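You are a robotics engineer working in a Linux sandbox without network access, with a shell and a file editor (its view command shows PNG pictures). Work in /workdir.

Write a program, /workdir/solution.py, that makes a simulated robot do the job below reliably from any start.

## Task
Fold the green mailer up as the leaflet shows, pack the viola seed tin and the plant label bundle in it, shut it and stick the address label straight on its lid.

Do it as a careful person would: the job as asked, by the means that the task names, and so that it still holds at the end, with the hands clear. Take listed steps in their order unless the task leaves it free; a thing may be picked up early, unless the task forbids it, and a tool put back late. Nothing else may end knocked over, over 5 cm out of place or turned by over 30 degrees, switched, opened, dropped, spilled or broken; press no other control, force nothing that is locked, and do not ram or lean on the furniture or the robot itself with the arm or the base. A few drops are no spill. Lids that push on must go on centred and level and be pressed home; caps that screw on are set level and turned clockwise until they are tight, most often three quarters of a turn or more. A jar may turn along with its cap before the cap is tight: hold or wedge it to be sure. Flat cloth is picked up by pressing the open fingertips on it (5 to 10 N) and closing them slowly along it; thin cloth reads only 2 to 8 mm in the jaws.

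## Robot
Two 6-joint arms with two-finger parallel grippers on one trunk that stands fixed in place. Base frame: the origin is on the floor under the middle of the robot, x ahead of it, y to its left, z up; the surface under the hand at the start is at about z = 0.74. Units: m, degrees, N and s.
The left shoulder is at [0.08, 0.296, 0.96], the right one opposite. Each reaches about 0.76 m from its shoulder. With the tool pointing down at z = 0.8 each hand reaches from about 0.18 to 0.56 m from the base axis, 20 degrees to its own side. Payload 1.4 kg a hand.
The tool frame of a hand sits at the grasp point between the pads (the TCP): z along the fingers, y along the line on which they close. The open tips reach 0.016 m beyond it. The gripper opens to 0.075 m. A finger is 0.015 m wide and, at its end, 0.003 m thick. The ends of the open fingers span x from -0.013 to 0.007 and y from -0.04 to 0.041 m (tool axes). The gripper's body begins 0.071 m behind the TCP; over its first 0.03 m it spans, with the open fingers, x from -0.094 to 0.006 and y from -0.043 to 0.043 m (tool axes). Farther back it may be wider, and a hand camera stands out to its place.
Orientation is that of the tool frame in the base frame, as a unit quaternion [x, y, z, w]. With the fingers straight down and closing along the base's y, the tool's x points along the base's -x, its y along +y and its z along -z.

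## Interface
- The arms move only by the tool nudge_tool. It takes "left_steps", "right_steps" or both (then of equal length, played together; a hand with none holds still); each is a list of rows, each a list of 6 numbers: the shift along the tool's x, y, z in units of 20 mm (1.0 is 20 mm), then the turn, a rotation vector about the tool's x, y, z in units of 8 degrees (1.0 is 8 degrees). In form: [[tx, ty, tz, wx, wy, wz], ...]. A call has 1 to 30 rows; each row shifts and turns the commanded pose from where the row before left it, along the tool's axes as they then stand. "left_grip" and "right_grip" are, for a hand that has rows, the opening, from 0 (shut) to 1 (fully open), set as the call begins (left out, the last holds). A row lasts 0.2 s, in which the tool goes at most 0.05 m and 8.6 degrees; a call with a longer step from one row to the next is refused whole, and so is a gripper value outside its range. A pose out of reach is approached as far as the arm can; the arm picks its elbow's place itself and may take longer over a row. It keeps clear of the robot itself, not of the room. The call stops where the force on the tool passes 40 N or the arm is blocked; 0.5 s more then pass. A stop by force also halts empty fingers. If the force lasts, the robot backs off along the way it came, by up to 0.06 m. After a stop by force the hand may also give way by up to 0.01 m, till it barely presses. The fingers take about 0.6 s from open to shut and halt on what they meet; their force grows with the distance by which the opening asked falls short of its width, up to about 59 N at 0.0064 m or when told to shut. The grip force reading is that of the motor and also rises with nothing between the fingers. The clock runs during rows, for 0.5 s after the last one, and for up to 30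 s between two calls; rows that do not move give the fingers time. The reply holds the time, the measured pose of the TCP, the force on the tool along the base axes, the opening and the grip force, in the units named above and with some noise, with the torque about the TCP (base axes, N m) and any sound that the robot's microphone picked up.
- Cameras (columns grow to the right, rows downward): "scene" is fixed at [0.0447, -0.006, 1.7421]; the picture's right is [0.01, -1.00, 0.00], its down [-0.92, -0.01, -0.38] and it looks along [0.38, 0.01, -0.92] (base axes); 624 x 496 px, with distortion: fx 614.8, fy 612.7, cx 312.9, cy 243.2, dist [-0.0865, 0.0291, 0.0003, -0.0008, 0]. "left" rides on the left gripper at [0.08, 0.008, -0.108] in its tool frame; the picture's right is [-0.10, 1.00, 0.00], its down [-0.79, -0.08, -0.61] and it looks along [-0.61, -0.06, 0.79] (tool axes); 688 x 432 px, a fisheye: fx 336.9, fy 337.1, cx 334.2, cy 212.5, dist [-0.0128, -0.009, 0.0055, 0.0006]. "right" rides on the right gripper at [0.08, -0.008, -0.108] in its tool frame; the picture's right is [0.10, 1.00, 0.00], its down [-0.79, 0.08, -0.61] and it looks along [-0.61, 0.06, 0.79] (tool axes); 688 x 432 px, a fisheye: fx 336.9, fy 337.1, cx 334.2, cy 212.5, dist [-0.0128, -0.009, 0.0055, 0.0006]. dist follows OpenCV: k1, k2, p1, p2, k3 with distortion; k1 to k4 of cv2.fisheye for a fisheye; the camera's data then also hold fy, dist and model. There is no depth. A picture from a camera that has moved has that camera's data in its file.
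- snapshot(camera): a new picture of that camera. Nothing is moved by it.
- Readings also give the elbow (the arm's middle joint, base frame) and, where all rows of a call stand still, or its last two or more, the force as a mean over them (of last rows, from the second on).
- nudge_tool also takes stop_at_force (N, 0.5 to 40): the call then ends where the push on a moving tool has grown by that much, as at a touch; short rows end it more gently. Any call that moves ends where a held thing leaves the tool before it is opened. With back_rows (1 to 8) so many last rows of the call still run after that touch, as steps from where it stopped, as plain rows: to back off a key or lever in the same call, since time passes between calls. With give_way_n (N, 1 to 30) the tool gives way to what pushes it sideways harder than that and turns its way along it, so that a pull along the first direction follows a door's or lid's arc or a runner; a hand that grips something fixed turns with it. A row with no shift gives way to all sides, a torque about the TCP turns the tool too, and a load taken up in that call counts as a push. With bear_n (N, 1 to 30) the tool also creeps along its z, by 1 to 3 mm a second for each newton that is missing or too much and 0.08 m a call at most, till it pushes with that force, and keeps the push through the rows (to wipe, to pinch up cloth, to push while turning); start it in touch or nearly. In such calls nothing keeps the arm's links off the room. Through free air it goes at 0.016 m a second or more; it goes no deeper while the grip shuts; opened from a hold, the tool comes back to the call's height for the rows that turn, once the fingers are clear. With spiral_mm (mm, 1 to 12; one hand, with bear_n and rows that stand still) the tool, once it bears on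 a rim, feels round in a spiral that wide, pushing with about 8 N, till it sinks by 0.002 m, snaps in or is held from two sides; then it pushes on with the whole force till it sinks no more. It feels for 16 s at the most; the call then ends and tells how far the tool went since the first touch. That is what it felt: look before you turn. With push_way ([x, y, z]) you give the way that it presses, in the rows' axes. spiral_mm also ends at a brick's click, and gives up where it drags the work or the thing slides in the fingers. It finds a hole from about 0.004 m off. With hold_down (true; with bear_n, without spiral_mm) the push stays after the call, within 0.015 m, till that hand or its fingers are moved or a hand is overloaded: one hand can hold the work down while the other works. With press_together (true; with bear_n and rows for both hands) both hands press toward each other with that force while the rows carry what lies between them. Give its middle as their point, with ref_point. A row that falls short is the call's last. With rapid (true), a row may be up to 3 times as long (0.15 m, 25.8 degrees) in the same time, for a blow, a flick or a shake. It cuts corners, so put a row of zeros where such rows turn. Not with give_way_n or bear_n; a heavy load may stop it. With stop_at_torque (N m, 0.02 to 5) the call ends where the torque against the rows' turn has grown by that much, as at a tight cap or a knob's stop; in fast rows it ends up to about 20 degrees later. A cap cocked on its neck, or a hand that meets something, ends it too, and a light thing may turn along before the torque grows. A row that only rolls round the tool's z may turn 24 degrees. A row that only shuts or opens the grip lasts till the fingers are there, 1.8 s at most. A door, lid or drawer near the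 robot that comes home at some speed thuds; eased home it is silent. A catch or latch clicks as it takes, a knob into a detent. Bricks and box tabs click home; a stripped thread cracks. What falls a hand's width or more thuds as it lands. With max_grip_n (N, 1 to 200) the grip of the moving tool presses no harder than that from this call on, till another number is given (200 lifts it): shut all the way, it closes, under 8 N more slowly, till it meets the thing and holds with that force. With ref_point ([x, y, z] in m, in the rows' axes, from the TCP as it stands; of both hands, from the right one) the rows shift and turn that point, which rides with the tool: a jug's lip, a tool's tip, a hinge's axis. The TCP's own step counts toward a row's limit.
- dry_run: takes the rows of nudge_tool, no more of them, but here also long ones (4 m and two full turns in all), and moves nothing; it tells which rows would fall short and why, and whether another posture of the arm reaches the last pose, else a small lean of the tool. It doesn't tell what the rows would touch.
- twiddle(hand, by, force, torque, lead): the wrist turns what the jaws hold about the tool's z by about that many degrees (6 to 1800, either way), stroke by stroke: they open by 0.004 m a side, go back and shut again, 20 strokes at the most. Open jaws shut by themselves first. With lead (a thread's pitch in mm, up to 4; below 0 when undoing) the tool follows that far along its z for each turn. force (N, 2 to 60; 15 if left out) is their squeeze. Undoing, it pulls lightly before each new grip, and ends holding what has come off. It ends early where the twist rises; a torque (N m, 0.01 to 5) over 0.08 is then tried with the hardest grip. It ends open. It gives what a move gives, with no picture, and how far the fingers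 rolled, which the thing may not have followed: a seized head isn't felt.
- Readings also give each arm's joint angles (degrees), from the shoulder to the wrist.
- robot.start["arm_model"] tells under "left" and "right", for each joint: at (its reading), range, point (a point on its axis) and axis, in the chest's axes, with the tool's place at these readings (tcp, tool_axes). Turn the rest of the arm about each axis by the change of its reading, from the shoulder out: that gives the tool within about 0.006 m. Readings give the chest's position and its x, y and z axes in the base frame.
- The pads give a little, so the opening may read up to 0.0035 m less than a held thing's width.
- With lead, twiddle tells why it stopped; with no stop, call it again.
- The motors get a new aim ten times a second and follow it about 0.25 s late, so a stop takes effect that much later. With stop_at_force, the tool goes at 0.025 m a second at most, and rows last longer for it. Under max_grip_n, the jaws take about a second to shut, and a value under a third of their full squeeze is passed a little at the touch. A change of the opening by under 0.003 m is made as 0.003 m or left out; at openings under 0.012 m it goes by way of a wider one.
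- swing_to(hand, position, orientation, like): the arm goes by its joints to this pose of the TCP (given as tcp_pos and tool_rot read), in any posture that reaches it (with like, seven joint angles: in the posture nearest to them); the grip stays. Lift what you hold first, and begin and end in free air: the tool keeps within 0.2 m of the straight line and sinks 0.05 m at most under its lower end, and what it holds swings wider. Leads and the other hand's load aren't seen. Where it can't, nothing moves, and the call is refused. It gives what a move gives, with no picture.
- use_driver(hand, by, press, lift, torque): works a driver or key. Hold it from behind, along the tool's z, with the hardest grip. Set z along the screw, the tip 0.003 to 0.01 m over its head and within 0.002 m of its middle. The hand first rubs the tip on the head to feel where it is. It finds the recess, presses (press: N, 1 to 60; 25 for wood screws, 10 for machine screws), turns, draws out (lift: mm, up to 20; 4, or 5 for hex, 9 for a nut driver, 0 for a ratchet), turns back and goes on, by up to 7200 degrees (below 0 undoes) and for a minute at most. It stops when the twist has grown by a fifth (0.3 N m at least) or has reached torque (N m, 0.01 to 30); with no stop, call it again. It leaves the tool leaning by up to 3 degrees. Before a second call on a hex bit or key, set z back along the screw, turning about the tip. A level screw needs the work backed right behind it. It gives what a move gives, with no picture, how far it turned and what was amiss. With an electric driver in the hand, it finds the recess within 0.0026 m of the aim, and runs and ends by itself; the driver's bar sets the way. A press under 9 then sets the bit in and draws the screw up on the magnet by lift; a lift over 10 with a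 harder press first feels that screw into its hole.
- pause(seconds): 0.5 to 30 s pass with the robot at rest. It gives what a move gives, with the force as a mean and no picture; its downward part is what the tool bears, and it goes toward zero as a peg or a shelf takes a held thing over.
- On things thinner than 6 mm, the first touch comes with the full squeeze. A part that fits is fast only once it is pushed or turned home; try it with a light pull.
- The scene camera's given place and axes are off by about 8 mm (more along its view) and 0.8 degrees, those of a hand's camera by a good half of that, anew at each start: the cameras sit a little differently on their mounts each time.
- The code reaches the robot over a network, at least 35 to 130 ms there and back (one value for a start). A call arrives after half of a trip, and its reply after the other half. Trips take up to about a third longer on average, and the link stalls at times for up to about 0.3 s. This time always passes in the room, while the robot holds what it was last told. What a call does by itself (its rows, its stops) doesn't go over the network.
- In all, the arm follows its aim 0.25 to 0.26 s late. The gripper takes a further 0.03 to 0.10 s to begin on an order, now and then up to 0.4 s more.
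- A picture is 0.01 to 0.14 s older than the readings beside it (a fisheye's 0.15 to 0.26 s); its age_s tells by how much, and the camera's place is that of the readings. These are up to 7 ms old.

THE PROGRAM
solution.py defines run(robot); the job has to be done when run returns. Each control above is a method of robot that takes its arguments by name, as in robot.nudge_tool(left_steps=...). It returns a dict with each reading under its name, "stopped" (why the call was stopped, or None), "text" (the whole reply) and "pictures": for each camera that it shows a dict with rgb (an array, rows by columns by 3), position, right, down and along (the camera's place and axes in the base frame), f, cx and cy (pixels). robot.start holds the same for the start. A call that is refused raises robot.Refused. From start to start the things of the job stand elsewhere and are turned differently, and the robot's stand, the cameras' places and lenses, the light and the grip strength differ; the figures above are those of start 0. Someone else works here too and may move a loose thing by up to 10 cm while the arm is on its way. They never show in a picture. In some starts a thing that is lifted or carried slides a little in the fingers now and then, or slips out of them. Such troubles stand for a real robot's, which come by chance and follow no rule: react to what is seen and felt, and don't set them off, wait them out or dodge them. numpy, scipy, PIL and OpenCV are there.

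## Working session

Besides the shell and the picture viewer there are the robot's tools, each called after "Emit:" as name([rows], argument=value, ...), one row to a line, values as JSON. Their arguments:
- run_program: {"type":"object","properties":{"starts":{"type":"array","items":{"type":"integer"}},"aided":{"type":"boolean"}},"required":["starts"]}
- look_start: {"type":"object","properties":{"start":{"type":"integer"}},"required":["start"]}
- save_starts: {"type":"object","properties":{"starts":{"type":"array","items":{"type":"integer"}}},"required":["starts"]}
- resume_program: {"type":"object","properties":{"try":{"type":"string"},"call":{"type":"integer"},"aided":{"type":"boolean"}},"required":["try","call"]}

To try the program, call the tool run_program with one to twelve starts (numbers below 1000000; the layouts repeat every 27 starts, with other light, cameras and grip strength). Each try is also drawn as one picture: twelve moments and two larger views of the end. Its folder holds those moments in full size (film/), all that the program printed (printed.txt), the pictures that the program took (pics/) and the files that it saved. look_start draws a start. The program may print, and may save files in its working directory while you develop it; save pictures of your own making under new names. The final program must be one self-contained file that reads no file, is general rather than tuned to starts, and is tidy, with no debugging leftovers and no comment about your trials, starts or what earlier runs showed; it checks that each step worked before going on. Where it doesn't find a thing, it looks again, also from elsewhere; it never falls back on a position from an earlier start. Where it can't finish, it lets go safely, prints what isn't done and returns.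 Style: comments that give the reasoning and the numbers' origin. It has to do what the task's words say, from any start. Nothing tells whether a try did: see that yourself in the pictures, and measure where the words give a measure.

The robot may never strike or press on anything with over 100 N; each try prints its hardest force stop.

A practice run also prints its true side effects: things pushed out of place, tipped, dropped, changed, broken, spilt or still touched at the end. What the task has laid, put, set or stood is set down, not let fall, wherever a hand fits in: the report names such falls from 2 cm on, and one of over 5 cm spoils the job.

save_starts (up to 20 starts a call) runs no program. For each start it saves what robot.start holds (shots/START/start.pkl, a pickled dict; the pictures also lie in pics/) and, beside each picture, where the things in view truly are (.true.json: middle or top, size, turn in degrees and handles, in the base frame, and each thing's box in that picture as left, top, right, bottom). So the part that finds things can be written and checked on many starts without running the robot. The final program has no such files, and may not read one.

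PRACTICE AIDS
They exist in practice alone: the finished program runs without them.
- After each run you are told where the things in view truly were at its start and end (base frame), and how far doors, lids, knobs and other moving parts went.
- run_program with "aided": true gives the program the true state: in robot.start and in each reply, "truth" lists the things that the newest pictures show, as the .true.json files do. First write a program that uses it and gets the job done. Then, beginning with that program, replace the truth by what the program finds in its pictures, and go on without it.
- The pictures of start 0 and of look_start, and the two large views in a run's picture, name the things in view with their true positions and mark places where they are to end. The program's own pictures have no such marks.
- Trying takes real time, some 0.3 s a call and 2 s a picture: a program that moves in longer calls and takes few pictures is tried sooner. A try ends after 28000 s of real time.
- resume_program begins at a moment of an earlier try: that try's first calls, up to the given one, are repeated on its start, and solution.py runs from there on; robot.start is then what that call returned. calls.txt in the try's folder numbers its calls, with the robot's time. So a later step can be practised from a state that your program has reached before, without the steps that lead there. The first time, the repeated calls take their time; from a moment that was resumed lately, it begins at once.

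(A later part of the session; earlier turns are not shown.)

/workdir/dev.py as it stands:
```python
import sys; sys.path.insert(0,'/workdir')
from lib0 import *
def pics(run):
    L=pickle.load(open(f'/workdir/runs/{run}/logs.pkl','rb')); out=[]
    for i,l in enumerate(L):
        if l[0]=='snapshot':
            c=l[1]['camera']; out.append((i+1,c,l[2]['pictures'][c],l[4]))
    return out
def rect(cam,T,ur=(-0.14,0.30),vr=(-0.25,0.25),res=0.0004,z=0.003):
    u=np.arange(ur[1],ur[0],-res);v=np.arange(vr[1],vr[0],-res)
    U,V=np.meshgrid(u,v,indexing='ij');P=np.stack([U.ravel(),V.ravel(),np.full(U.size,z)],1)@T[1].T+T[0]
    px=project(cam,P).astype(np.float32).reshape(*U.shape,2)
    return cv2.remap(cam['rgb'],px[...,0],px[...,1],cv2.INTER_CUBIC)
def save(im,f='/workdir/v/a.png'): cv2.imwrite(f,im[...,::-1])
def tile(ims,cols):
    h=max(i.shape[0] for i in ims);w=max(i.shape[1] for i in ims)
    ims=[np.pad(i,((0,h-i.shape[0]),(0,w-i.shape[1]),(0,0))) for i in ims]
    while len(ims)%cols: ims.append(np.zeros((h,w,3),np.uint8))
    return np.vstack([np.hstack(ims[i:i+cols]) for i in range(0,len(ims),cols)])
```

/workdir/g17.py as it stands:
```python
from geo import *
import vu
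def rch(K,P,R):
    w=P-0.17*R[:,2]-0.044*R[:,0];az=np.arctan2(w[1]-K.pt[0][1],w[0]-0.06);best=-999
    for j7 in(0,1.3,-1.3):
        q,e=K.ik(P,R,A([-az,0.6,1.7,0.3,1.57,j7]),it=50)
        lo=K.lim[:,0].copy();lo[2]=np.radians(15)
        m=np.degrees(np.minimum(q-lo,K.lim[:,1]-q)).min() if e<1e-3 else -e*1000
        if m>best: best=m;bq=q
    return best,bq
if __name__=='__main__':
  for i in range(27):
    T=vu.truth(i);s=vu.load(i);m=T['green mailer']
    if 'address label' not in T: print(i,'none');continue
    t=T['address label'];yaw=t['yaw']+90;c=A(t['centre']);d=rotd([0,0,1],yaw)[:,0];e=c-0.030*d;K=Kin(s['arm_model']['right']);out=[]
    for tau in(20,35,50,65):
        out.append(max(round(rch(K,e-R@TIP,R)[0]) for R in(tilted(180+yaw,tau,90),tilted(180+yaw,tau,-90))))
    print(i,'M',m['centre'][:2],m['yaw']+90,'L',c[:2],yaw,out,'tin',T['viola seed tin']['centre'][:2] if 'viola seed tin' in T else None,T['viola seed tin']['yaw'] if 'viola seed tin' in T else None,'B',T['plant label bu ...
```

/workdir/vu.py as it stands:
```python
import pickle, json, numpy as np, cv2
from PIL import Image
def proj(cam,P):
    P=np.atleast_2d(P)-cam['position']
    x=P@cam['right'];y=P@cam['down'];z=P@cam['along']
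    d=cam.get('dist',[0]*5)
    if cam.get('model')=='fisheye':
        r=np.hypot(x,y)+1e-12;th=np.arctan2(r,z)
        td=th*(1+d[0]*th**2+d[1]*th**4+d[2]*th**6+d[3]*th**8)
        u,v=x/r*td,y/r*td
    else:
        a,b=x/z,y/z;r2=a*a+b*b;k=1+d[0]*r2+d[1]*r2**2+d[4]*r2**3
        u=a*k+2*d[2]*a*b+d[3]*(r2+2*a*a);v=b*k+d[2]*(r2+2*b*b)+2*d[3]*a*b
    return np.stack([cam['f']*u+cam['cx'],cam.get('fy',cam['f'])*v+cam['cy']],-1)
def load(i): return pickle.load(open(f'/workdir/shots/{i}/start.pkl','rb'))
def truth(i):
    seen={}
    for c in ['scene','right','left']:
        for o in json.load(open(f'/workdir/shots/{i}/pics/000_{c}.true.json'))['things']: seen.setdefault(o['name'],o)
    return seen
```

```bash
cd /workdir && for f in e7 e16 e29 e57 e58 e59; do echo "#### $f"; cat exp/$f.py; done; python g17.py; cat shots/0/pics/000_scene.true.json | head -c 2500
```

```text
#### e7
import sys; sys.path.insert(0,'/workdir')
from lib1 import *
from box import *
def run(robot):
    b=Bot1(robot)
    b.swing('left',[170,150,90],ori(0,(15,-12)));b.swing('right',[100,-30,90],ori(90,(20,25)))
    b.go(right=[([100,-30,15],),([100,-30,2],),(None,None,[0,0,-14])],right_grip=0,still=1);b.rep('right')
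    b.snap('left')
    f=A([0.002,0.0375,0.016])
    b.go(left=[([175,148,20],),([175,148,-1],None,[0,0,-1]),([175,134,-1],None,[0,-7,-2],4)],tip=f);b.rep('left',tip=f);b.ang()
    for a in (10,20,30,40,50):
        t=np.radians(a);p=pt('llw',{'llw':a},175,134,0)
        b.go(left=[(p,None,7*A([0,-np.cos(t),-np.sin(t)])+3*A([0,-np.sin(t),np.cos(t)]))],tip=f);b.rep('left',a,tip=f);b.ang()
    b.go(left=[(b.now('left',f)[0]+[0,20,10],None,0),([175,160,80],)],tip=f);b.ang('released')
    b.go(right=[(None,None,0),([100,-30,20],),([20,-20,20],ori(90,(20,25))),([20,-20,2],),(None,None,[0,0,-18])],still=1);b.rep('right')
    b.snap('scene');b.ang();b.ck('b')
    b.dump()
#### e16
import sys; sys.path.insert(0,'/workdir')
from lib1 import *
from box import *
def run(robot):
    b=Bot1(robot,ck='/workdir/v/d18.ck')
    b.go(right=[(None,None,0),([10,-45,25],),([0,-45,25],tilted(190,44,80)),([0,-45,4],),(None,None,[0,0,-17])]);b.rep('right')
    def grasp(al,back=0,f=0,lid=-3):
        an={'bw':al,'l':lid};t,R=panel('l',an);d=unit([-0.1,0.8,0.6]);a=np.radians(al)
        an['llw']=np.degrees(np.arctan2(d@R[:,2],d[1]));t,R=panel('llw',an)
        return pt('llw',an,170,102)+back*d,frame(-d,y=-R[:,2]),f*3.3*A([-np.sin(a),0,np.cos(a)])
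    p,R,_=grasp(8,45)
    b.go(left=[(p+[0,20,30],R),(p,)],left_grip=0.35)
    b.go(left=[grasp(9)],still=1,step=10);b.rep('left')
    b.go(left=[(None,)],left_grip=0,max_grip_n=22,still=5);b.rep('left');b.ang()
    a0=9
    for a in (40,70,90,110,125,135):
        b.go(left=[grasp(x,0,1) for x in np.linspace(a0,a,6)[1:]],step=10,still=1);b.rep('left',a);b.snap('scene');b.ang();a0=a
    b.call('pause',seconds=20);b.ang();b.rep('right')
    b.go(left=[grasp(x,0,(x-80)/55) for x in np.linspace(a0,80,8)]);b.ang()
    b.go(left=[(None,),(None,),grasp(80,60)],left_grip=0.6);b.snap('scene');b.ang();b.track();b.ck('e')
    b.dump()
#### e29
import sys; sys.path.insert(0,'/workdir')
from lib1 import *
from box import *
def run(robot):
    b=Bot1(robot,ck='/workdir/v/d18.ck')
    b.go(right=[(None,None,0),([10,-45,25],),([0,-45,25],tilted(190,44,80)),([0,-45,4],),(None,None,[0,0,-17])]);b.rep('right')
    def grasp(al,back=0,f=0,lid=-3,vert=0):
        an={'bw':al,'l':lid};t,R=panel('l',an);d=unit([-0.1,0.8,0.6]);a=np.radians(al)
        an['llw']=np.degrees(np.arctan2(d@R[:,2],d[1]));t,R=panel('llw',an)
        F=f*3.3*A([-np.sin(a),0,np.cos(a)])
        if vert: F=A([0,0,-f*min(6,3.5/abs(np.cos(a)))])
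        return pt('llw',an,170,102)+back*d,frame(-d,y=-R[:,2]),F
    p,R,_=grasp(8,45)
    b.go(left=[(p+[0,20,30],R),(p,)],left_grip=0.35)
    b.go(left=[grasp(9)],still=1,step=10);b.rep('left')
    b.go(left=[(None,)],left_grip=0,max_grip_n=22,still=5);b.rep('left');b.ang()
    b.go(left=[grasp(x,0,1) for x in np.linspace(9,118,16)[1:]],step=10,still=1);b.rep('left');b.ang();b.say(np.degrees(b.arm['left'].q))
    b.go(left=[grasp(118,0,1,vert=1)+(3,)],right=[(None,None,0,3),([-5,-50,18],),([-30,-215,35],)]);b.rep('left');b.snap('scene');b.ang()
    a0=118
    for a in (140,160,172):
        b.go(left=[grasp(x,0,1,vert=1) for x in np.linspace(a0,a,5)[1:]],step=10,still=1);b.rep('left',a);b.snap('scene');b.ang();a0=a;b.say(np.degrees(b.arm['left'].q))
    b.call('pause',seconds=20);b.ang()
    b.go(left=[grasp(x,0,(x-100)/72,vert=1) for x in np.linspace(a0,100,10)]);b.ang()
    b.go(left=[(None,),(None,),grasp(100,60)],left_grip=0.6);b.snap('scene');b.ang();b.track();b.ck('e')
    b.dump()
#### e57
import sys; sys.path.insert(0,'/workdir')
from pipe import *
def run(robot):
    b=Bot1(robot,ck='/workdir/v/070x.ck');M=b.M
    b.M=(A([0.583,-0.3,0.815]),rotd([0,0,1],6))
    def st(t):
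        b.snap('right');b.rep('right',t);L=b.T['address label'];F=b.T.get('label feeder',{});b.say('   ',L['centre'],L['yaw'],L['tilt'],L['foot_top_z'],L['size'],F.get('centre'),b.r['right_grip_force'])
    R=tilted(180,42,90);b.go(right=[([-110,0,60],R)],right_grip=0.45,step=40);b.say(np.degrees(b.arm['right'].q),R[:,0])
    b.go(right=[([-75,0,2],),([-25,0,0],)],step=10,still=1);st('at')
    b.go(right=[(None,)],right_grip=0,max_grip_n=20,still=6);st('shut');b.ck('y')
    for p in([-30,0,15],[-35,0,40],[-50,0,80],[-70,0,120]):
        b.go(right=[(p,)],step=10,still=1);st('up')
    b.snap('scene');b.ck('z')
    b.dump()
#### e58
import sys; sys.path.insert(0,'/workdir')
from pipe import *
def run(robot):
    b=Bot1(robot,ck='/workdir/v/072z.ck');b.M=(A([0.3715,0.0058,0.74]),rotd([0,0,1],3.7))
    def st(t):
        b.snap('right');b.rep('right',t);L=b.T['address label'];b.say('   ',np.round(b.L(A(L['centre']),np.eye(3),np.zeros(3))[0]),L['yaw'],L['tilt'],L['foot_top_z'],L['size'],b.T['green mailer lid']['centre'])
    Rt=lambda t:tilted(180,t,90)
    def P(a,tau,up=0,L=70):
        t=np.radians(a);return A([41.5-L*np.cos(t),-19,61+L*np.sin(t)+up]),Rt(tau)
    b.go(right=[([0,-150,200],Rt(50)),P(37,58,40),P(37,58,10)],step=30,still=1);st('over')
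    b.go(right=[P(37,58,-1)],step=4,still=1);st('touch')
    b.go(right=[P(28,60,-1),P(18,62,-1,69)],step=4,still=1);st('half')
    b.go(right=[P(10,62,-1,69),P(4,62,-1,69)],step=4,still=1);st('down');b.ck('a')
    p=b.aim('right')[0];R=Rt(62);y=R[:,1]*np.sign(R[2,1])
    b.go(right=[(p+6*y,None,None,2)],right_grip=12/75,still=2);st('open')
    b.go(right=[(p+6*y+[-12,0,1],)],step=4,still=1);st('back')
    b.go(right=[(p+6*y+[-35,0,2],)],step=4,still=1);st('out');b.ck('b')
    b.go(right=[(p+[-50,0,50],)],step=20,still=1);st('up')
    b.snap('scene')
    b.dump()
#### e59
import sys; sys.path.insert(0,'/workdir')
from pipe import *
def run(robot):
    b=Bot1(robot,ck='/workdir/v/073a.ck')
    def st(t):
        b.snap('right');b.rep('right',t);L=b.T['address label'];b.say('   ',np.round(b.L(A(L['centre']),np.eye(3),np.zeros(3))[0]),L['yaw'],L['tilt'],L['foot_top_z'],L['size'],b.T['green mailer lid']['centre'],b.arm['left'].F)
    Rt=lambda t:tilted(180,t,90);RL=Vr(-5,30)
    b.go(left=[([20,120,160],RL),([8,-15,100],),([8,-15,68],),([8,-15,60],None,None,3),(None,None,[0,0,-10],3)],left_grip=0);b.rep('left');st('pin');b.ck('a')
    p=b.aim('right')[0];R=Rt(62);y=R[:,1]*np.sign(R[2,1])
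    b.go(right=[(p+6*y,None,None,2)],right_grip=12/75,still=2);st('open')
    for d in(8,16,26,40):
        b.go(right=[(p+6*y+[-d,0,0],)],step=4,still=1);st(d)
    b.ck('b')
    b.go(right=[(p+[-60,0,30],)],step=20,still=1);st('up')
    b.dump()
0 M [0.262, 0.03] 6.0 L [ 0.48 -0.25] 25.0 [56, 43, 31, 23] tin [0.348, 0.322] -77.0 B [0.457, 0.369] -151.0
1 M [0.343, -0.104] -15.0 L [ 0.31 -0.45] -31.0 [23, 8, -59, -194] tin [0.35, 0.261] -95.0 B [0.423, 0.219] -75.0
2 M [0.365, -0.032] 13.0 L [ 0.46 -0.36] 19.0 [60, 46, 35, 28] tin [0.429, 0.368] -160.0 B [0.458, 0.235] 170.0
3 M [0.267, 0.081] 8.0 L [ 0.41 -0.24] -12.0 [45, 31, 20, 13] tin [0.291, 0.385] -10.0 B [0.489, 0.293] 153.0
4 M [0.444, -0.137] -6.0 L [ 0.38 -0.44] -28.0 [37, 21, 8, -45] tin [0.356, 0.216] -117.0 B [0.564, 0.184] 107.0
5 M [0.411, 0.044] -21.0 L [ 0.6  -0.28] -20.0 [48, 57, 54, 44] tin [0.37, 0.423] -71.0 B [0.398, 0.319] -26.0
6 M [0.394, 0.012] -9.0 L [ 0.62 -0.22] -4.0 [46, 45, 43, 39] tin [0.43, 0.302] 36.0 B [0.597, 0.277] -156.0
7 M [0.319, 0.037] -8.0 L [ 0.37 -0.28] -1.0 [28, 13, -4, -90] tin [0.314, 0.444] -5.0 B [0.495, 0.25] 23.0
8 M [0.291, 0.1] -24.0 L [ 0.39 -0.29] -10.0 [35, 21, 8, -6] tin [0.523, 0.278] 9.0 B [0.279, 0.403] 143.0
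9 M [0.314, -0.061] 27.0 L [ 0.47 -0.33] -21.0 [55, 41, 28, 21] tin [0.262, 0.291] 75.0 B [0.44, 0.319] -145.0
10 M [0.406, 0.1] 13.0 L [ 0.57 -0.27] -16.0 [54, 54, 51, 38] tin [0.427, 0.393] 10.0 B [0.592, 0.329] -180.0
11 M [0.43, -0.149] 15.0 L [ 0.6  -0.36] 26.0 [40, 64, 53, 43] tin [0.385, 0.247] -30.0 B [0.567, 0.11] 60.0
12 M [0.37, 0.127] 32.0 L [ 0.53 -0.21] -25.0 [50, 61, 49, 37] tin [0.335, 0.412] 59.0 B [0.477, 0.458] -79.0
13 M [0.351, 0.188] -4.0 L [ 0.61 -0.24] 25.0 [47, 53, 50, 44] tin [0.361, 0.48] 113.0 B [0.606, 0.406] -110.0
14 M [0.411, 0.073] 25.0 L [ 0.58 -0.24] -28.0 [44, 63, 51, 40] tin [0.407, 0.384] 114.0 B [0.511, 0.346] 97.0
15 M [0.365, 0.149] -21.0 L [ 0.52 -0.13] -4.0 [55, 61, 52, 41] tin [0.273, 0.47] -131.0 B [0.537, 0.429] -106.0
16 M [0.244, 0.044] 7.0 L [ 0.4  -0.35] 26.0 [48, 37, 29, 23] tin [0.441, 0.274] -28.0 B [0.472, 0.398] -174.0
17 M [0.328, 0.018] 9.0 L [ 0.49 -0.35] -4.0 [37, 37, 25, 11] tin [0.374, 0.387] 14.0 B [0.445, 0.254] 43.0
18 M [0.361, 0.026] 10.0 L [ 0.58 -0.3 ] 6.0 [40, 39, 38, 29] tin [0.336, 0.333] -84.0 B [0.573, 0.271] 88.0
19 M [0.359, 0.004] -16.0 L [ 0.51 -0.25] -29.0 [54, 61, 48, 36] tin [0.331, 0.298] 172.0 B [0.542, 0.203] 145.0
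20 M [0.354, -0.013] -9.0 L [ 0.31 -0.4 ] 25.0 [37, 32, 30, 23] tin [0.385, 0.361] -176.0 B [0.57, 0.198] 178.0
21 M [0.318, 0.061] 30.0 L [ 0.37 -0.29] -13.0 [32, 18, 6, -6] tin [0.247, 0.427] 122.0 B [0.462, 0.414] -141.0
22 M [0.375, -0.008] 12.0 L [ 0.37 -0.43] -23.0 [32, 16, 2, -92] tin [0.336, 0.322] 127.0 B [0.521, 0.248] 28.0
23 M [0.373, -0.06] 16.0 L [ 0.48 -0.33] 0.0 [40, 38, 24, 11] tin [0.405, 0.265] 66.0 B [0.557, 0.219] -26.0
24 M [0.386, 0.042] -34.0 L [ 0.52 -0.41] 2.0 [51, 50, 41, 28] tin [0.335, 0.32] -94.0 B [0.439, 0.267] 76.0
25 M [0.319, -0.019] 21.0 L [ 0.48 -0.33] 33.0 [56, 58, 46, 33] tin [0.472, 0.281] -87.0 B [0.269, 0.278] -33.0
26 M [0.283, 0.176] -1.0 L [ 0.39 -0.25] -11.0 [38, 25, 14, 7] tin [0.284, 0.469] -146.0 B [0.423, 0.414] 161.0
{"time_s": 0.0, "things": [{"name": "green mailer", "centre": [0.262, 0.03, 0.741], "size": [0.186, 0.107, 0.003], "yaw": -84.0, "tilt": 0, "foot_top_z": [0.74, 0.743], "box": [231, 312, 351, 390]}, {"name": "viola seed tin", "centre": [0.348, 0.322, 0.748], "size": [0.085, 0.055, 0.017], "yaw": -77.0, "tilt": 0, "foot_top_z": [0.74, 0.757], "box": [89, 277, 144, 319]}, {"name": "green mailer inside", "top": [0.266, 0.03, 0.743], "size": [0.142, 0.08], "yaw": -84.0}, {"name": "plant label bundle", "centre": [0.457, 0.369, 0.748], "size": [0.12, 0.022, 0.016], "yaw": -151.0, "tilt": 0, "foot_top_z": [0.74, 0.756], "box": [96, 245, 116, 270]}, {"name": "address label", "centre": [0.477, -0.25, 0.815], "size": [0.06, 0.085, 0.0], "yaw": -65.0, "tilt": 0, "foot_top_z": [0.814, 0.816], "box": [431, 185, 488, 237]}, {"name": "green mailer right outer wall", "centre": [0.276, -0.094, 0.741], "moves": "turns", "axis": [-0.99, -0.11, 0.0], "pivot": [0.272, -0.063, 0.741], "now": -0.0, "shut_open": [90.0, 0.0], "box":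 [342, 308, 390, 378]}, {"name": "green mailer right back ear", "centre": [0.357, -0.074, 0.741], "handles": [[0.355, -0.093, 0.741]], "moves": "turns", "axis": [-0.99, -0.11, 0.0], "pivot": [0.356, -0.051, 0.741], "now": 0.0, "shut_open": [90.0, 0.0], "box": [338, 293, 370, 311]}, {"name": "green mailer back wall", "centre": [0.346, 0.039, 0.741], "moves": "turns", "axis": [0.11, -0.99, 0.0], "pivot": [0.315, 0.035, 0.741], "now": -0.0, "shut_open": [90.0, 0.0], "box": [230, 284, 342, 324]}, {"name": "green mailer right wall top", "centre": [0.279, -0.127, 0.741], "moves": "turns", "axis": [-0.99, -0.11, 0.0], "pivot": [0.279, -0.124, 0.741], "now": 0.0, "shut_open": [90.0, 0.0], "box": [379, 310, 393, 371]}, {"name": "green mailer left back ear", "centre": [0.332, 0.151, 0.741], "handles": [[0.326, 0.169, 0.741]], "moves": "turns", "axis": [0.99, 0.11, 0.0], "pivot": [0.337, 0.128, 0.741], "now": 0.0, "shut_open": [90.0, 0.0], "box": [202, 290, 233, 325]}, {"name": "green mailer right front ear", "centre": [0.192, -0.092, 0.741], "handles": [[0.198, -0.11, 0.741]], "moves": "turns", "axis": [-0.99, -0.11, 0.0], "pivot": [0.188, -0.069, 0.741], "now": -0.0, "shut_open": [90.0, 0.0], "box": [349, 376, 384, 402]}, {"name": "green mailer front wall", "centre": [0.179, 0.02, 0.741], "moves": "turns", "axis": [-0.11, 0.99, 0.0], "pivot": [0.209, 0.024, 0.741], "now": 0.0, "shut_open": [90.0, 0.0], "box": [236, 377, 352, 402]}, {"name": "green mailer left li
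```

```bash
cd /workdir && python -c "
import vu,cv2,numpy as np
from dev import tile,save
ims=[vu.load(i)['pictures']['scene']['rgb'][90:460] for i in (0,4,12,15,20,26)]
save(tile(ims,2))
"
```

```text
(no output)
```

View /workdir/v/a.png

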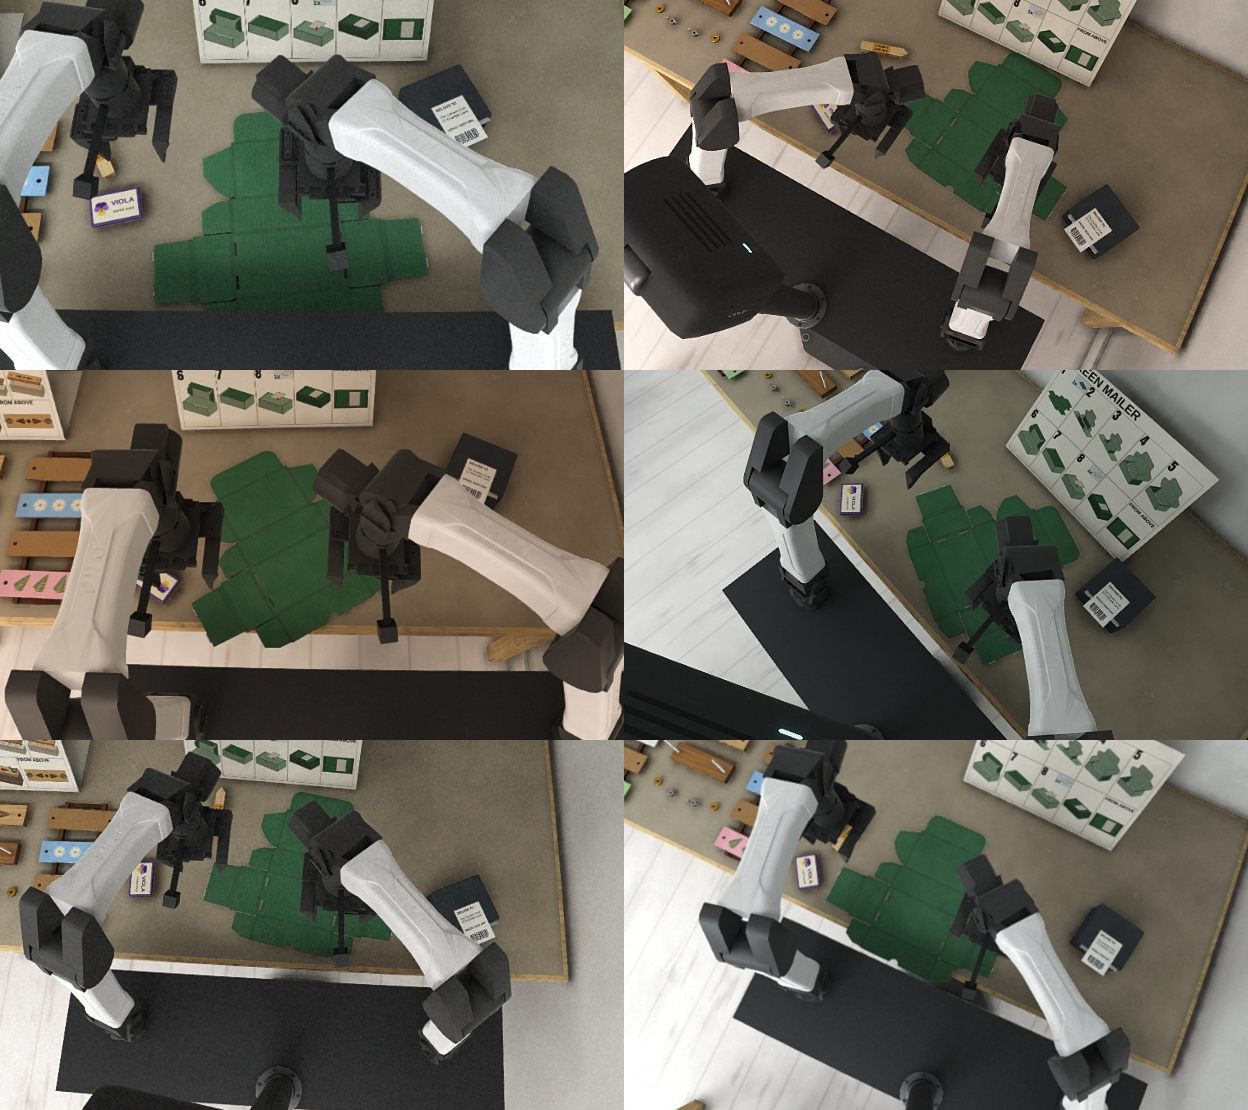

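```bash
cd /workdir && sed -n 60,144p lib1.py; for f in e36 e37 e40 e41 e42 e43 e44 e45; do echo "#### $f"; tail -n +4 exp/$f.py | cut -c1-330; done | head -90
```

```text
        a=s.arm[h];out=[];p0,R0=s.aim(h,tip);F0=getattr(a,'push',np.zeros(3))
        for w in path:
            w=tuple(w)+(None,)*3
            p1=p0 if w[0] is None else A(w[0],float);R1=R0 if w[1] is None else w[1];F1=F0 if w[2] is None else A(w[2],float)*np.ones(3)
            v=logR(R0.T@R1);n=w[3] or max(1,int(np.ceil(max(np.linalg.norm(p1-p0)/step,np.degrees(np.linalg.norm(v))/6,np.linalg.norm(F1-F0)/5)-1e-9)))
            for i in range(1,n+1):
                a.aim=s.W(p0+(p1-p0)*i/n,R0@rv(v*i/n),tip);q,e=a.T.ik(*a.aim,a.qt,margin=0.02)
                if e>2e-3 and not getattr(s,'warned',0)==s.n: s.warned=s.n;s.say('  unreachable',h,np.round(p1),round(e,4),np.round(np.degrees(q)))
                if e>3e-2: s.dump();raise SystemExit
                a.dir=np.clip(a.dir+(q-a.qt)/np.radians(0.15),-1,1);a.qt=q
                F=s.M[1]@(F0+(F1-F0)*i/n);_,R,J,_=a.T.fk(q,True);tau=J.T@np.r_[F,np.cross(R@tip,F)]
                out.append(a.K.fk(np.clip(q+ff*fric(a.T,q)*a.dir+tau/KP,a.K.lim[:,0]+0.01,a.K.lim[:,1]-0.01)))
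            p0,R0,F0=p1,R1,F1
        a.push=F0
        return out
    def go(s,step=20,still=0,tip=TIP,ff=1.0,**k):
        P={h:s.plan(h,k.pop(h),step,(getattr(s,'tips',None) or {}).get(h,tip),ff) for h in('left','right') if h in k}
        n=max(len(p) for p in P.values())
        T=[{h:(P[h][min(i,len(P[h])-1)] if P[h] else s.arm[h].cmd) for h in P} for i in range(n)];T+=[T[-1]]*still
        import re
        for attempt in range(12):
            rows={h:[] for h in T[0]};idx=[];cmds=[];cur={h:s.arm[h].cmd for h in rows}
            for i,tg in enumerate(T):
                m=max(int(max(np.linalg.norm(tg[h][0]-cur[h][0])/0.049,np.degrees(np.linalg.norm(logR(cur[h][1].T@tg[h][1])))/8.5))+1 for h in rows)
                if len(idx)+m>30: break
                for h in rows:
                    p,R=cur[h];w=logR(R.T@tg[h][1])/m;d=(tg[h][0]-p)/m
                    for j in range(m): rows[h].append(np.r_[R.T@d/0.02,np.degrees(w)/8].tolist());R=R@rv(w)
                    cur[h]=tg[h]
                idx+=[i]*m
            r=s.call('nudge_tool',**k,**{h+'_steps':rows[h] for h in rows})
            if r['stopped'] and 'left the tool' in r['text']:
                row=int(re.search(r'row (\d+)',r['text'][r['text'].index('stopped'):]).group(1));T=T[idx[min(row,len(idx))-1]:]
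                for h,a in s.arm.items():
                    if h not in T[0]: T=[dict(t,**{h:a.cmd}) for t in T]
                    a.cmd=(a.rp,a.rR)
                T=[T[0]]+T;k={x:v for x,v in k.items() if not x.endswith('_grip')};continue
            for h in rows: s.arm[h].cmd=cur[h]
            if r['stopped'] or 'out of reach' in r['text']:
                for h in (s.arm if r['stopped'] else rows):
                    a=s.arm[h]
                    if not r['stopped']:
                        try: s.call('swing_to',hand=h,position=a.rp.tolist(),orientation=Rot.from_matrix(a.rR).as_quat().tolist())
                        except Exception as e: s.say('refused',str(e)[:80])
                    a.cmd=(a.rp,a.rR);a.aim=(a.p,a.R);a.qt=a.q.copy();a.push=np.zeros(3);a.dir[:]=0
                if 'stop_at_force' not in k and getattr(s,'strict',1): s.snap('scene');s.see('abort');s.dump();raise SystemExit
                break
            T=T[idx[-1]+1:]
            if not T: break
        return r
    def rep(s,h,tag='',tip=TIP):
        p,R=s.now(h,tip);c,C=s.aim(h,tip);a=s.arm[h]
        s.say(s.n,tag,SHORT[h],'p',np.round(p,1),'err',np.round(p-c,1),'rot',np.round(np.degrees(logR(R@C.T)),1),'F',np.round(s.M[1].T@a.F,1),'gap',a.gap)
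    def ang(s,tag=''):
        ab=lambda n:''.join(w[0] for w in n.split()[2:])
        m=s.T['green mailer']
        s.say('   ',tag,' '.join(f"{ab(n)}={t['now']:.0f}" for n,t in sorted(s.T.items()) if 'now' in t and n in s.fresh and abs(t['now'])>=1.5),'| M',np.round(s.L(A(m['centre']),np.eye(3),np.zeros(3))[0]),m['yaw'],m['tilt'],'' if 'green mailer' in s.fresh else 'stale')
    def track(s,quiet=False):
        # refit the mailer frame and unseen angles from the true middles of its panels
        import box
        from scipy.optimize import least_squares
        an=dict(getattr(s,'an',{}));obs={};known=set()
        for n,t in s.T.items():
            if n in s.fresh and n.startswith('green mailer') and 'inside' not in n and 'centre' in t:
                k=''.join(w[0] for w in n.split()[2:])
                if k in box.MID: obs[k]=A(t['centre'])*1000
                if 'now' in t: an[k]=t['now'];known.add(k)
        if len(obs)<2: return s.say('cannot track')
        free=[k for k in box.PAN if k not in known];a0=A([an.get(k,0) for k in free],float)
        def res(x):
            a=dict(an,**dict(zip(free,x[3:])));R=rotd([0,0,1],x[2])
            return np.r_[np.concatenate([R@box.pt(k or None,a,*box.MID[k])+[x[0],x[1],740]-p for k,p in obs.items()]),(x[3:]-a0)*0.01]
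        o=least_squares(res,np.r_[s.M[0][:2]*1000,np.degrees(np.arctan2(s.M[1][1,0],s.M[1][0,0])),a0]);x=o.x
        s.an=dict(an,**dict(zip(free,x[3:])));s.M=(A([x[0]/1000,x[1]/1000,0.740]),rotd([0,0,1],x[2]))
        if not quiet: s.say('   track',np.round(x[:3],1),'res',round(np.abs(o.fun).max(),1),' '.join(f"{k}{'~' if k in free else '='}{v:.0f}" for k,v in sorted(s.an.items()) if abs(v)>=1.5))
    def see(s,tag=''):
        M=s.M;s.track(True);d=M[1].T@(s.M[0]-M[0])*1000;y=np.degrees(logR(M[1].T@s.M[1])[2]);s.M=M
        s.say('   ',tag,' '.join(f"{k}={v:.0f}" for k,v in sorted(s.an.items()) if abs(v)>=1.5),'| d',np.round(d[:2]),round(y,1),'tilt',s.T['green mailer']['tilt'])
    def dump(s): pickle.dump(s.logs,open('logs.pkl','wb'))
def ori(yaw=0,lean=(0,0)):
    """tool down, turned by yaw; fingers then leant to point toward +u by lean[0], toward +v by lean[1] (degrees)"""
    w=np.radians([lean[1],-lean[0],0]);return rv(w)@rotd([0,0,1],yaw)@DOWN
def tilted(az,tilt,roll=0):
    """wrist lies toward azimuth az (0 = +u, 90 = +v, 180 = robot), tilt from vertical; roll 0 = camera underneath"""
    return rotd([0,0,1],az-180)@rotd([0,1,0],-tilt)@DOWN@rotd([0,0,1],-roll)
#### e36
    b=Bot1(robot,ck='/workdir/v/044n.ck');h='left'
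    def st(t): b.track(True);b.say(t,np.round(b.now(h)[0]),[round(b.an[k],1) for k in('low','lwt','liw','bw','fw')],b.arm[h].gap,b.r['left_grip_force'])
    def O(g): return A([-0.003,g/2000,0.016])
    mgo(b,h,[([0,94,46],ori(0,(27,-20)),[0,-1,-3],3)],O(36),grip=36/75,still=1);st('36')
    mgo(b,h,[([0,94,50],ori(0,(27,-12)),[0,-1,-3],3)],O(24),grip=24/75,still=1);st('24')
    for z in (40,28): mgo(b,h,[([0,94,z],ori(0,(27,-4)),[0,-1,-3],3)],O(24),still=1);st('24 down')
    mgo(b,h,[([0,94.5,50],ori(0,(27,0)),0,3)],O(24),still=1);st('up')
    mgo(b,h,[([0,94.5,50],None,0,2)],O(14),grip=14/75,still=1);st('14')
    for z in (40,28,15): mgo(b,h,[([0,94.5,z],None,[0,0,-3],3)],O(14),still=1);st('14 down')
    mgo(b,h,[(None,)],grip=11/75,still=3);st('11')
    mgo(b,h,[(None,)],grip=0,still=3,max_grip_n=20);st('shut')
    b.snap('left');b.snap('scene')
    mgo(b,h,[(None,None,0)],grip=0.6,still=3);st('open')
    b.dump()
#### e37
    b=Bot1(robot,ck='/workdir/v/044m.ck');h='left'
    def st(t): b.track(True);b.say(t,np.round(b.now(h)[0]),[round(b.an[k],1) for k in('low','lwt','liw','bw','fw')],b.arm[h].gap,b.r['left_grip_force'])
    def O(g): return A([-0.003,g/2000,0.016])
    mgo(b,h,[([-10,230,150],)]);seat_back(b,h);mgo(b,h,[([-10,230,150],)]);arc(b,h);b.ck('n')
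    mgo(b,h,[([0,94,46],ori(0,(27,-20)),[0,-1,-3],3)],O(36),grip=36/75,still=1);st('36')
    mgo(b,h,[([0,94,50],ori(0,(27,-12)),[0,-1,-3],3)],O(24),grip=24/75,still=1);st('24')
    for z in (40,28): mgo(b,h,[([0,94,z],ori(0,(27,-4)),[0,-1,-3],3)],O(24),still=1);st('24 down')
    mgo(b,h,[([0,94.5,40],ori(0,(27,0)),0,3)],O(24),still=1);st('up')
    mgo(b,h,[([0,94.5,40],None,0,2)],O(14),grip=14/75,still=1);st('14')
    for z in (28,15): mgo(b,h,[([0,94.5,z],None,[0,0,-3],3)],O(14),still=1);st('14 down')
    mgo(b,h,[(None,)],grip=0,still=4,max_grip_n=20);st('shut')
    b.snap('left');b.snap('scene')
    mgo(b,h,[(None,None,0)],grip=0.4,still=3);st('open')
    b.dump()
#### e40
    b=Bot1(robot,ck='/workdir/v/050k.ck');h='right'
    lift(b,'left');hold(b,'left',[8,33,3],ori(0,(34,-6)),12,0.55)
    seat_front(b,h);look(b);seat_back(b,h);mgo(b,h,[([-10,230,150],)]);b.ck('l')
    if not strut_side(b,h): return
    raise_side(b,h);b.ck('m')
    if b.an['row']<30: return
    arc(b,h);b.ck('n');fork(b,h);b.ck('p');look(b)
    b.dump()
#### e41
    b=Bot1(robot,ck='/workdir/v/051l.ck');h='right'
    if not strut_side(b,h): return
    raise_side(b,h);b.ck('m')
    if b.an['row']<30: return
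    arc(b,h);b.ck('n');fork(b,h);b.ck('p');look(b)
    b.dump()
#### e42
    c=h[0]
    def st(t): b.track(True);b.say(t,np.round(b.now(h)[0]),[round(float(b.an[k]),1) for k in(c+'ow',c+'wt',c+'iw','bw','fw',c+'fe',c+'be')],b.arm[h].gap,b.r[h+'_grip_force'],b.arm[h].F,b.arm[OTH[h]].F)
    mgo(b,h,[([0,94,48],ori(0,(31,-20)),[0,-1,-3],3)],O(36),grip=36/75,still=1)
    mgo(b,h,[([0,95,22],ori(0,(31,-6)),[0,-1,-2],4),([0,95,14],ori(0,(31,0)),0,2)],O(36),still=1);st('36 down')
    for g in (28,22,16,10):
        mgo(b,h,[([0,95,14],None,0,2)],O(g),grip=g/75,still=2);st(g)
    mgo(b,h,[(None,)],grip=0,still=4);st('shut')
    mgo(b,h,[(None,)],grip=0.3,still=3);st('open')
    mgo(b,h,[([-15,90,90],)]);st('out')
def run(robot):
    b=Bot1(robot,ck='/workdir/v/052n.ck');h='right'
    lift(b,'left');b.go(left=[([-25,40,90],),([-25,130,90],)]);hold(b,'left',[0,130,3],ori(0,(32,-12)),12,0.55)
    fork(b,h);b.ck('p');look(b)
    b.dump()
#### e43
    b=Bot1(robot,ck='/workdir/v/054p.ck');h='right';c='r'
    def st(t): b.track(True);b.say(t,np.round(b.now(h)[0],1),[round(float(b.an[k]),1) for k in(c+'ow',c+'wt',c+'iw','bw','fw',c+'fe',c+'be')],b.arm[h].gap,b.r[h+'_grip_force'],b.arm[h].F,b.arm[OTH[h]].F)
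    look(b,('scene','right'))
    R=ori(0,(31,0))
    mgo(b,h,[([0,89,85],R)],grip=0,still=2);mgo(b,h,[([0,89,66],None,None,4)],still=1);st('over')
    for F in (5,10,15,20,26):
        mgo(b,h,[([0,89,63],None,[0,0,-F],3)],still=1);st(F)
    mgo(b,h,[(None,None,0,3),([-15,90,90],)]);st('out')
    look(b,('scene','right','left'))
    b.dump()
#### e44
    b=Bot1(robot,ck='/workdir/v/054p.ck');h='right';c='r'
    def st(t): b.track(True);b.say(t,np.round(b.now(h)[0],1),np.round(b.now('left')[0],1),[round(float(b.an[k]),1) for k in(c+'ow',c+'wt',c+'iw','bw','fw',c+'fe',c+'be')],b.arm[h].F,b.arm[OTH[h]].F)
    b.go(right=[([0,-110,95],ori(0,(25,32)))],right_grip=0)
    lift(b,'left');RL=ori(0,(28,-32))
    b.go(left=[([-15,130,90],),([-15,-10,80],RL),([0,-65,25],)],left_grip=0)
    b.go(right=[([0,-90,75],),([0,-89,66],None,None,3),([0,-89,63],None,[0,1,-1],3)],still=1);st('top')
    for F in (3,7,11):
        b.go(left=[([0,-84,15],None,[0,-F,0],3)],still=1);st(F)
    for F in (6,12,20):
        b.go(right=[([0,-89,63],None,[0,0,-F],3)],still=1);st(F)
    b.go(left=[([0,-84,15],None,[0,-16,-4],3)],still=1);st('16')
    b.go(left=[(None,None,0,2),([-10,-30,50],)]);st('left out')
    b.go(right=[(None,None,0,3),([-15,-100,90],)]);st('out')
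    look(b,('scene','left'));b.ck('q')
    b.dump()
#### e45
    c=h[0]
```

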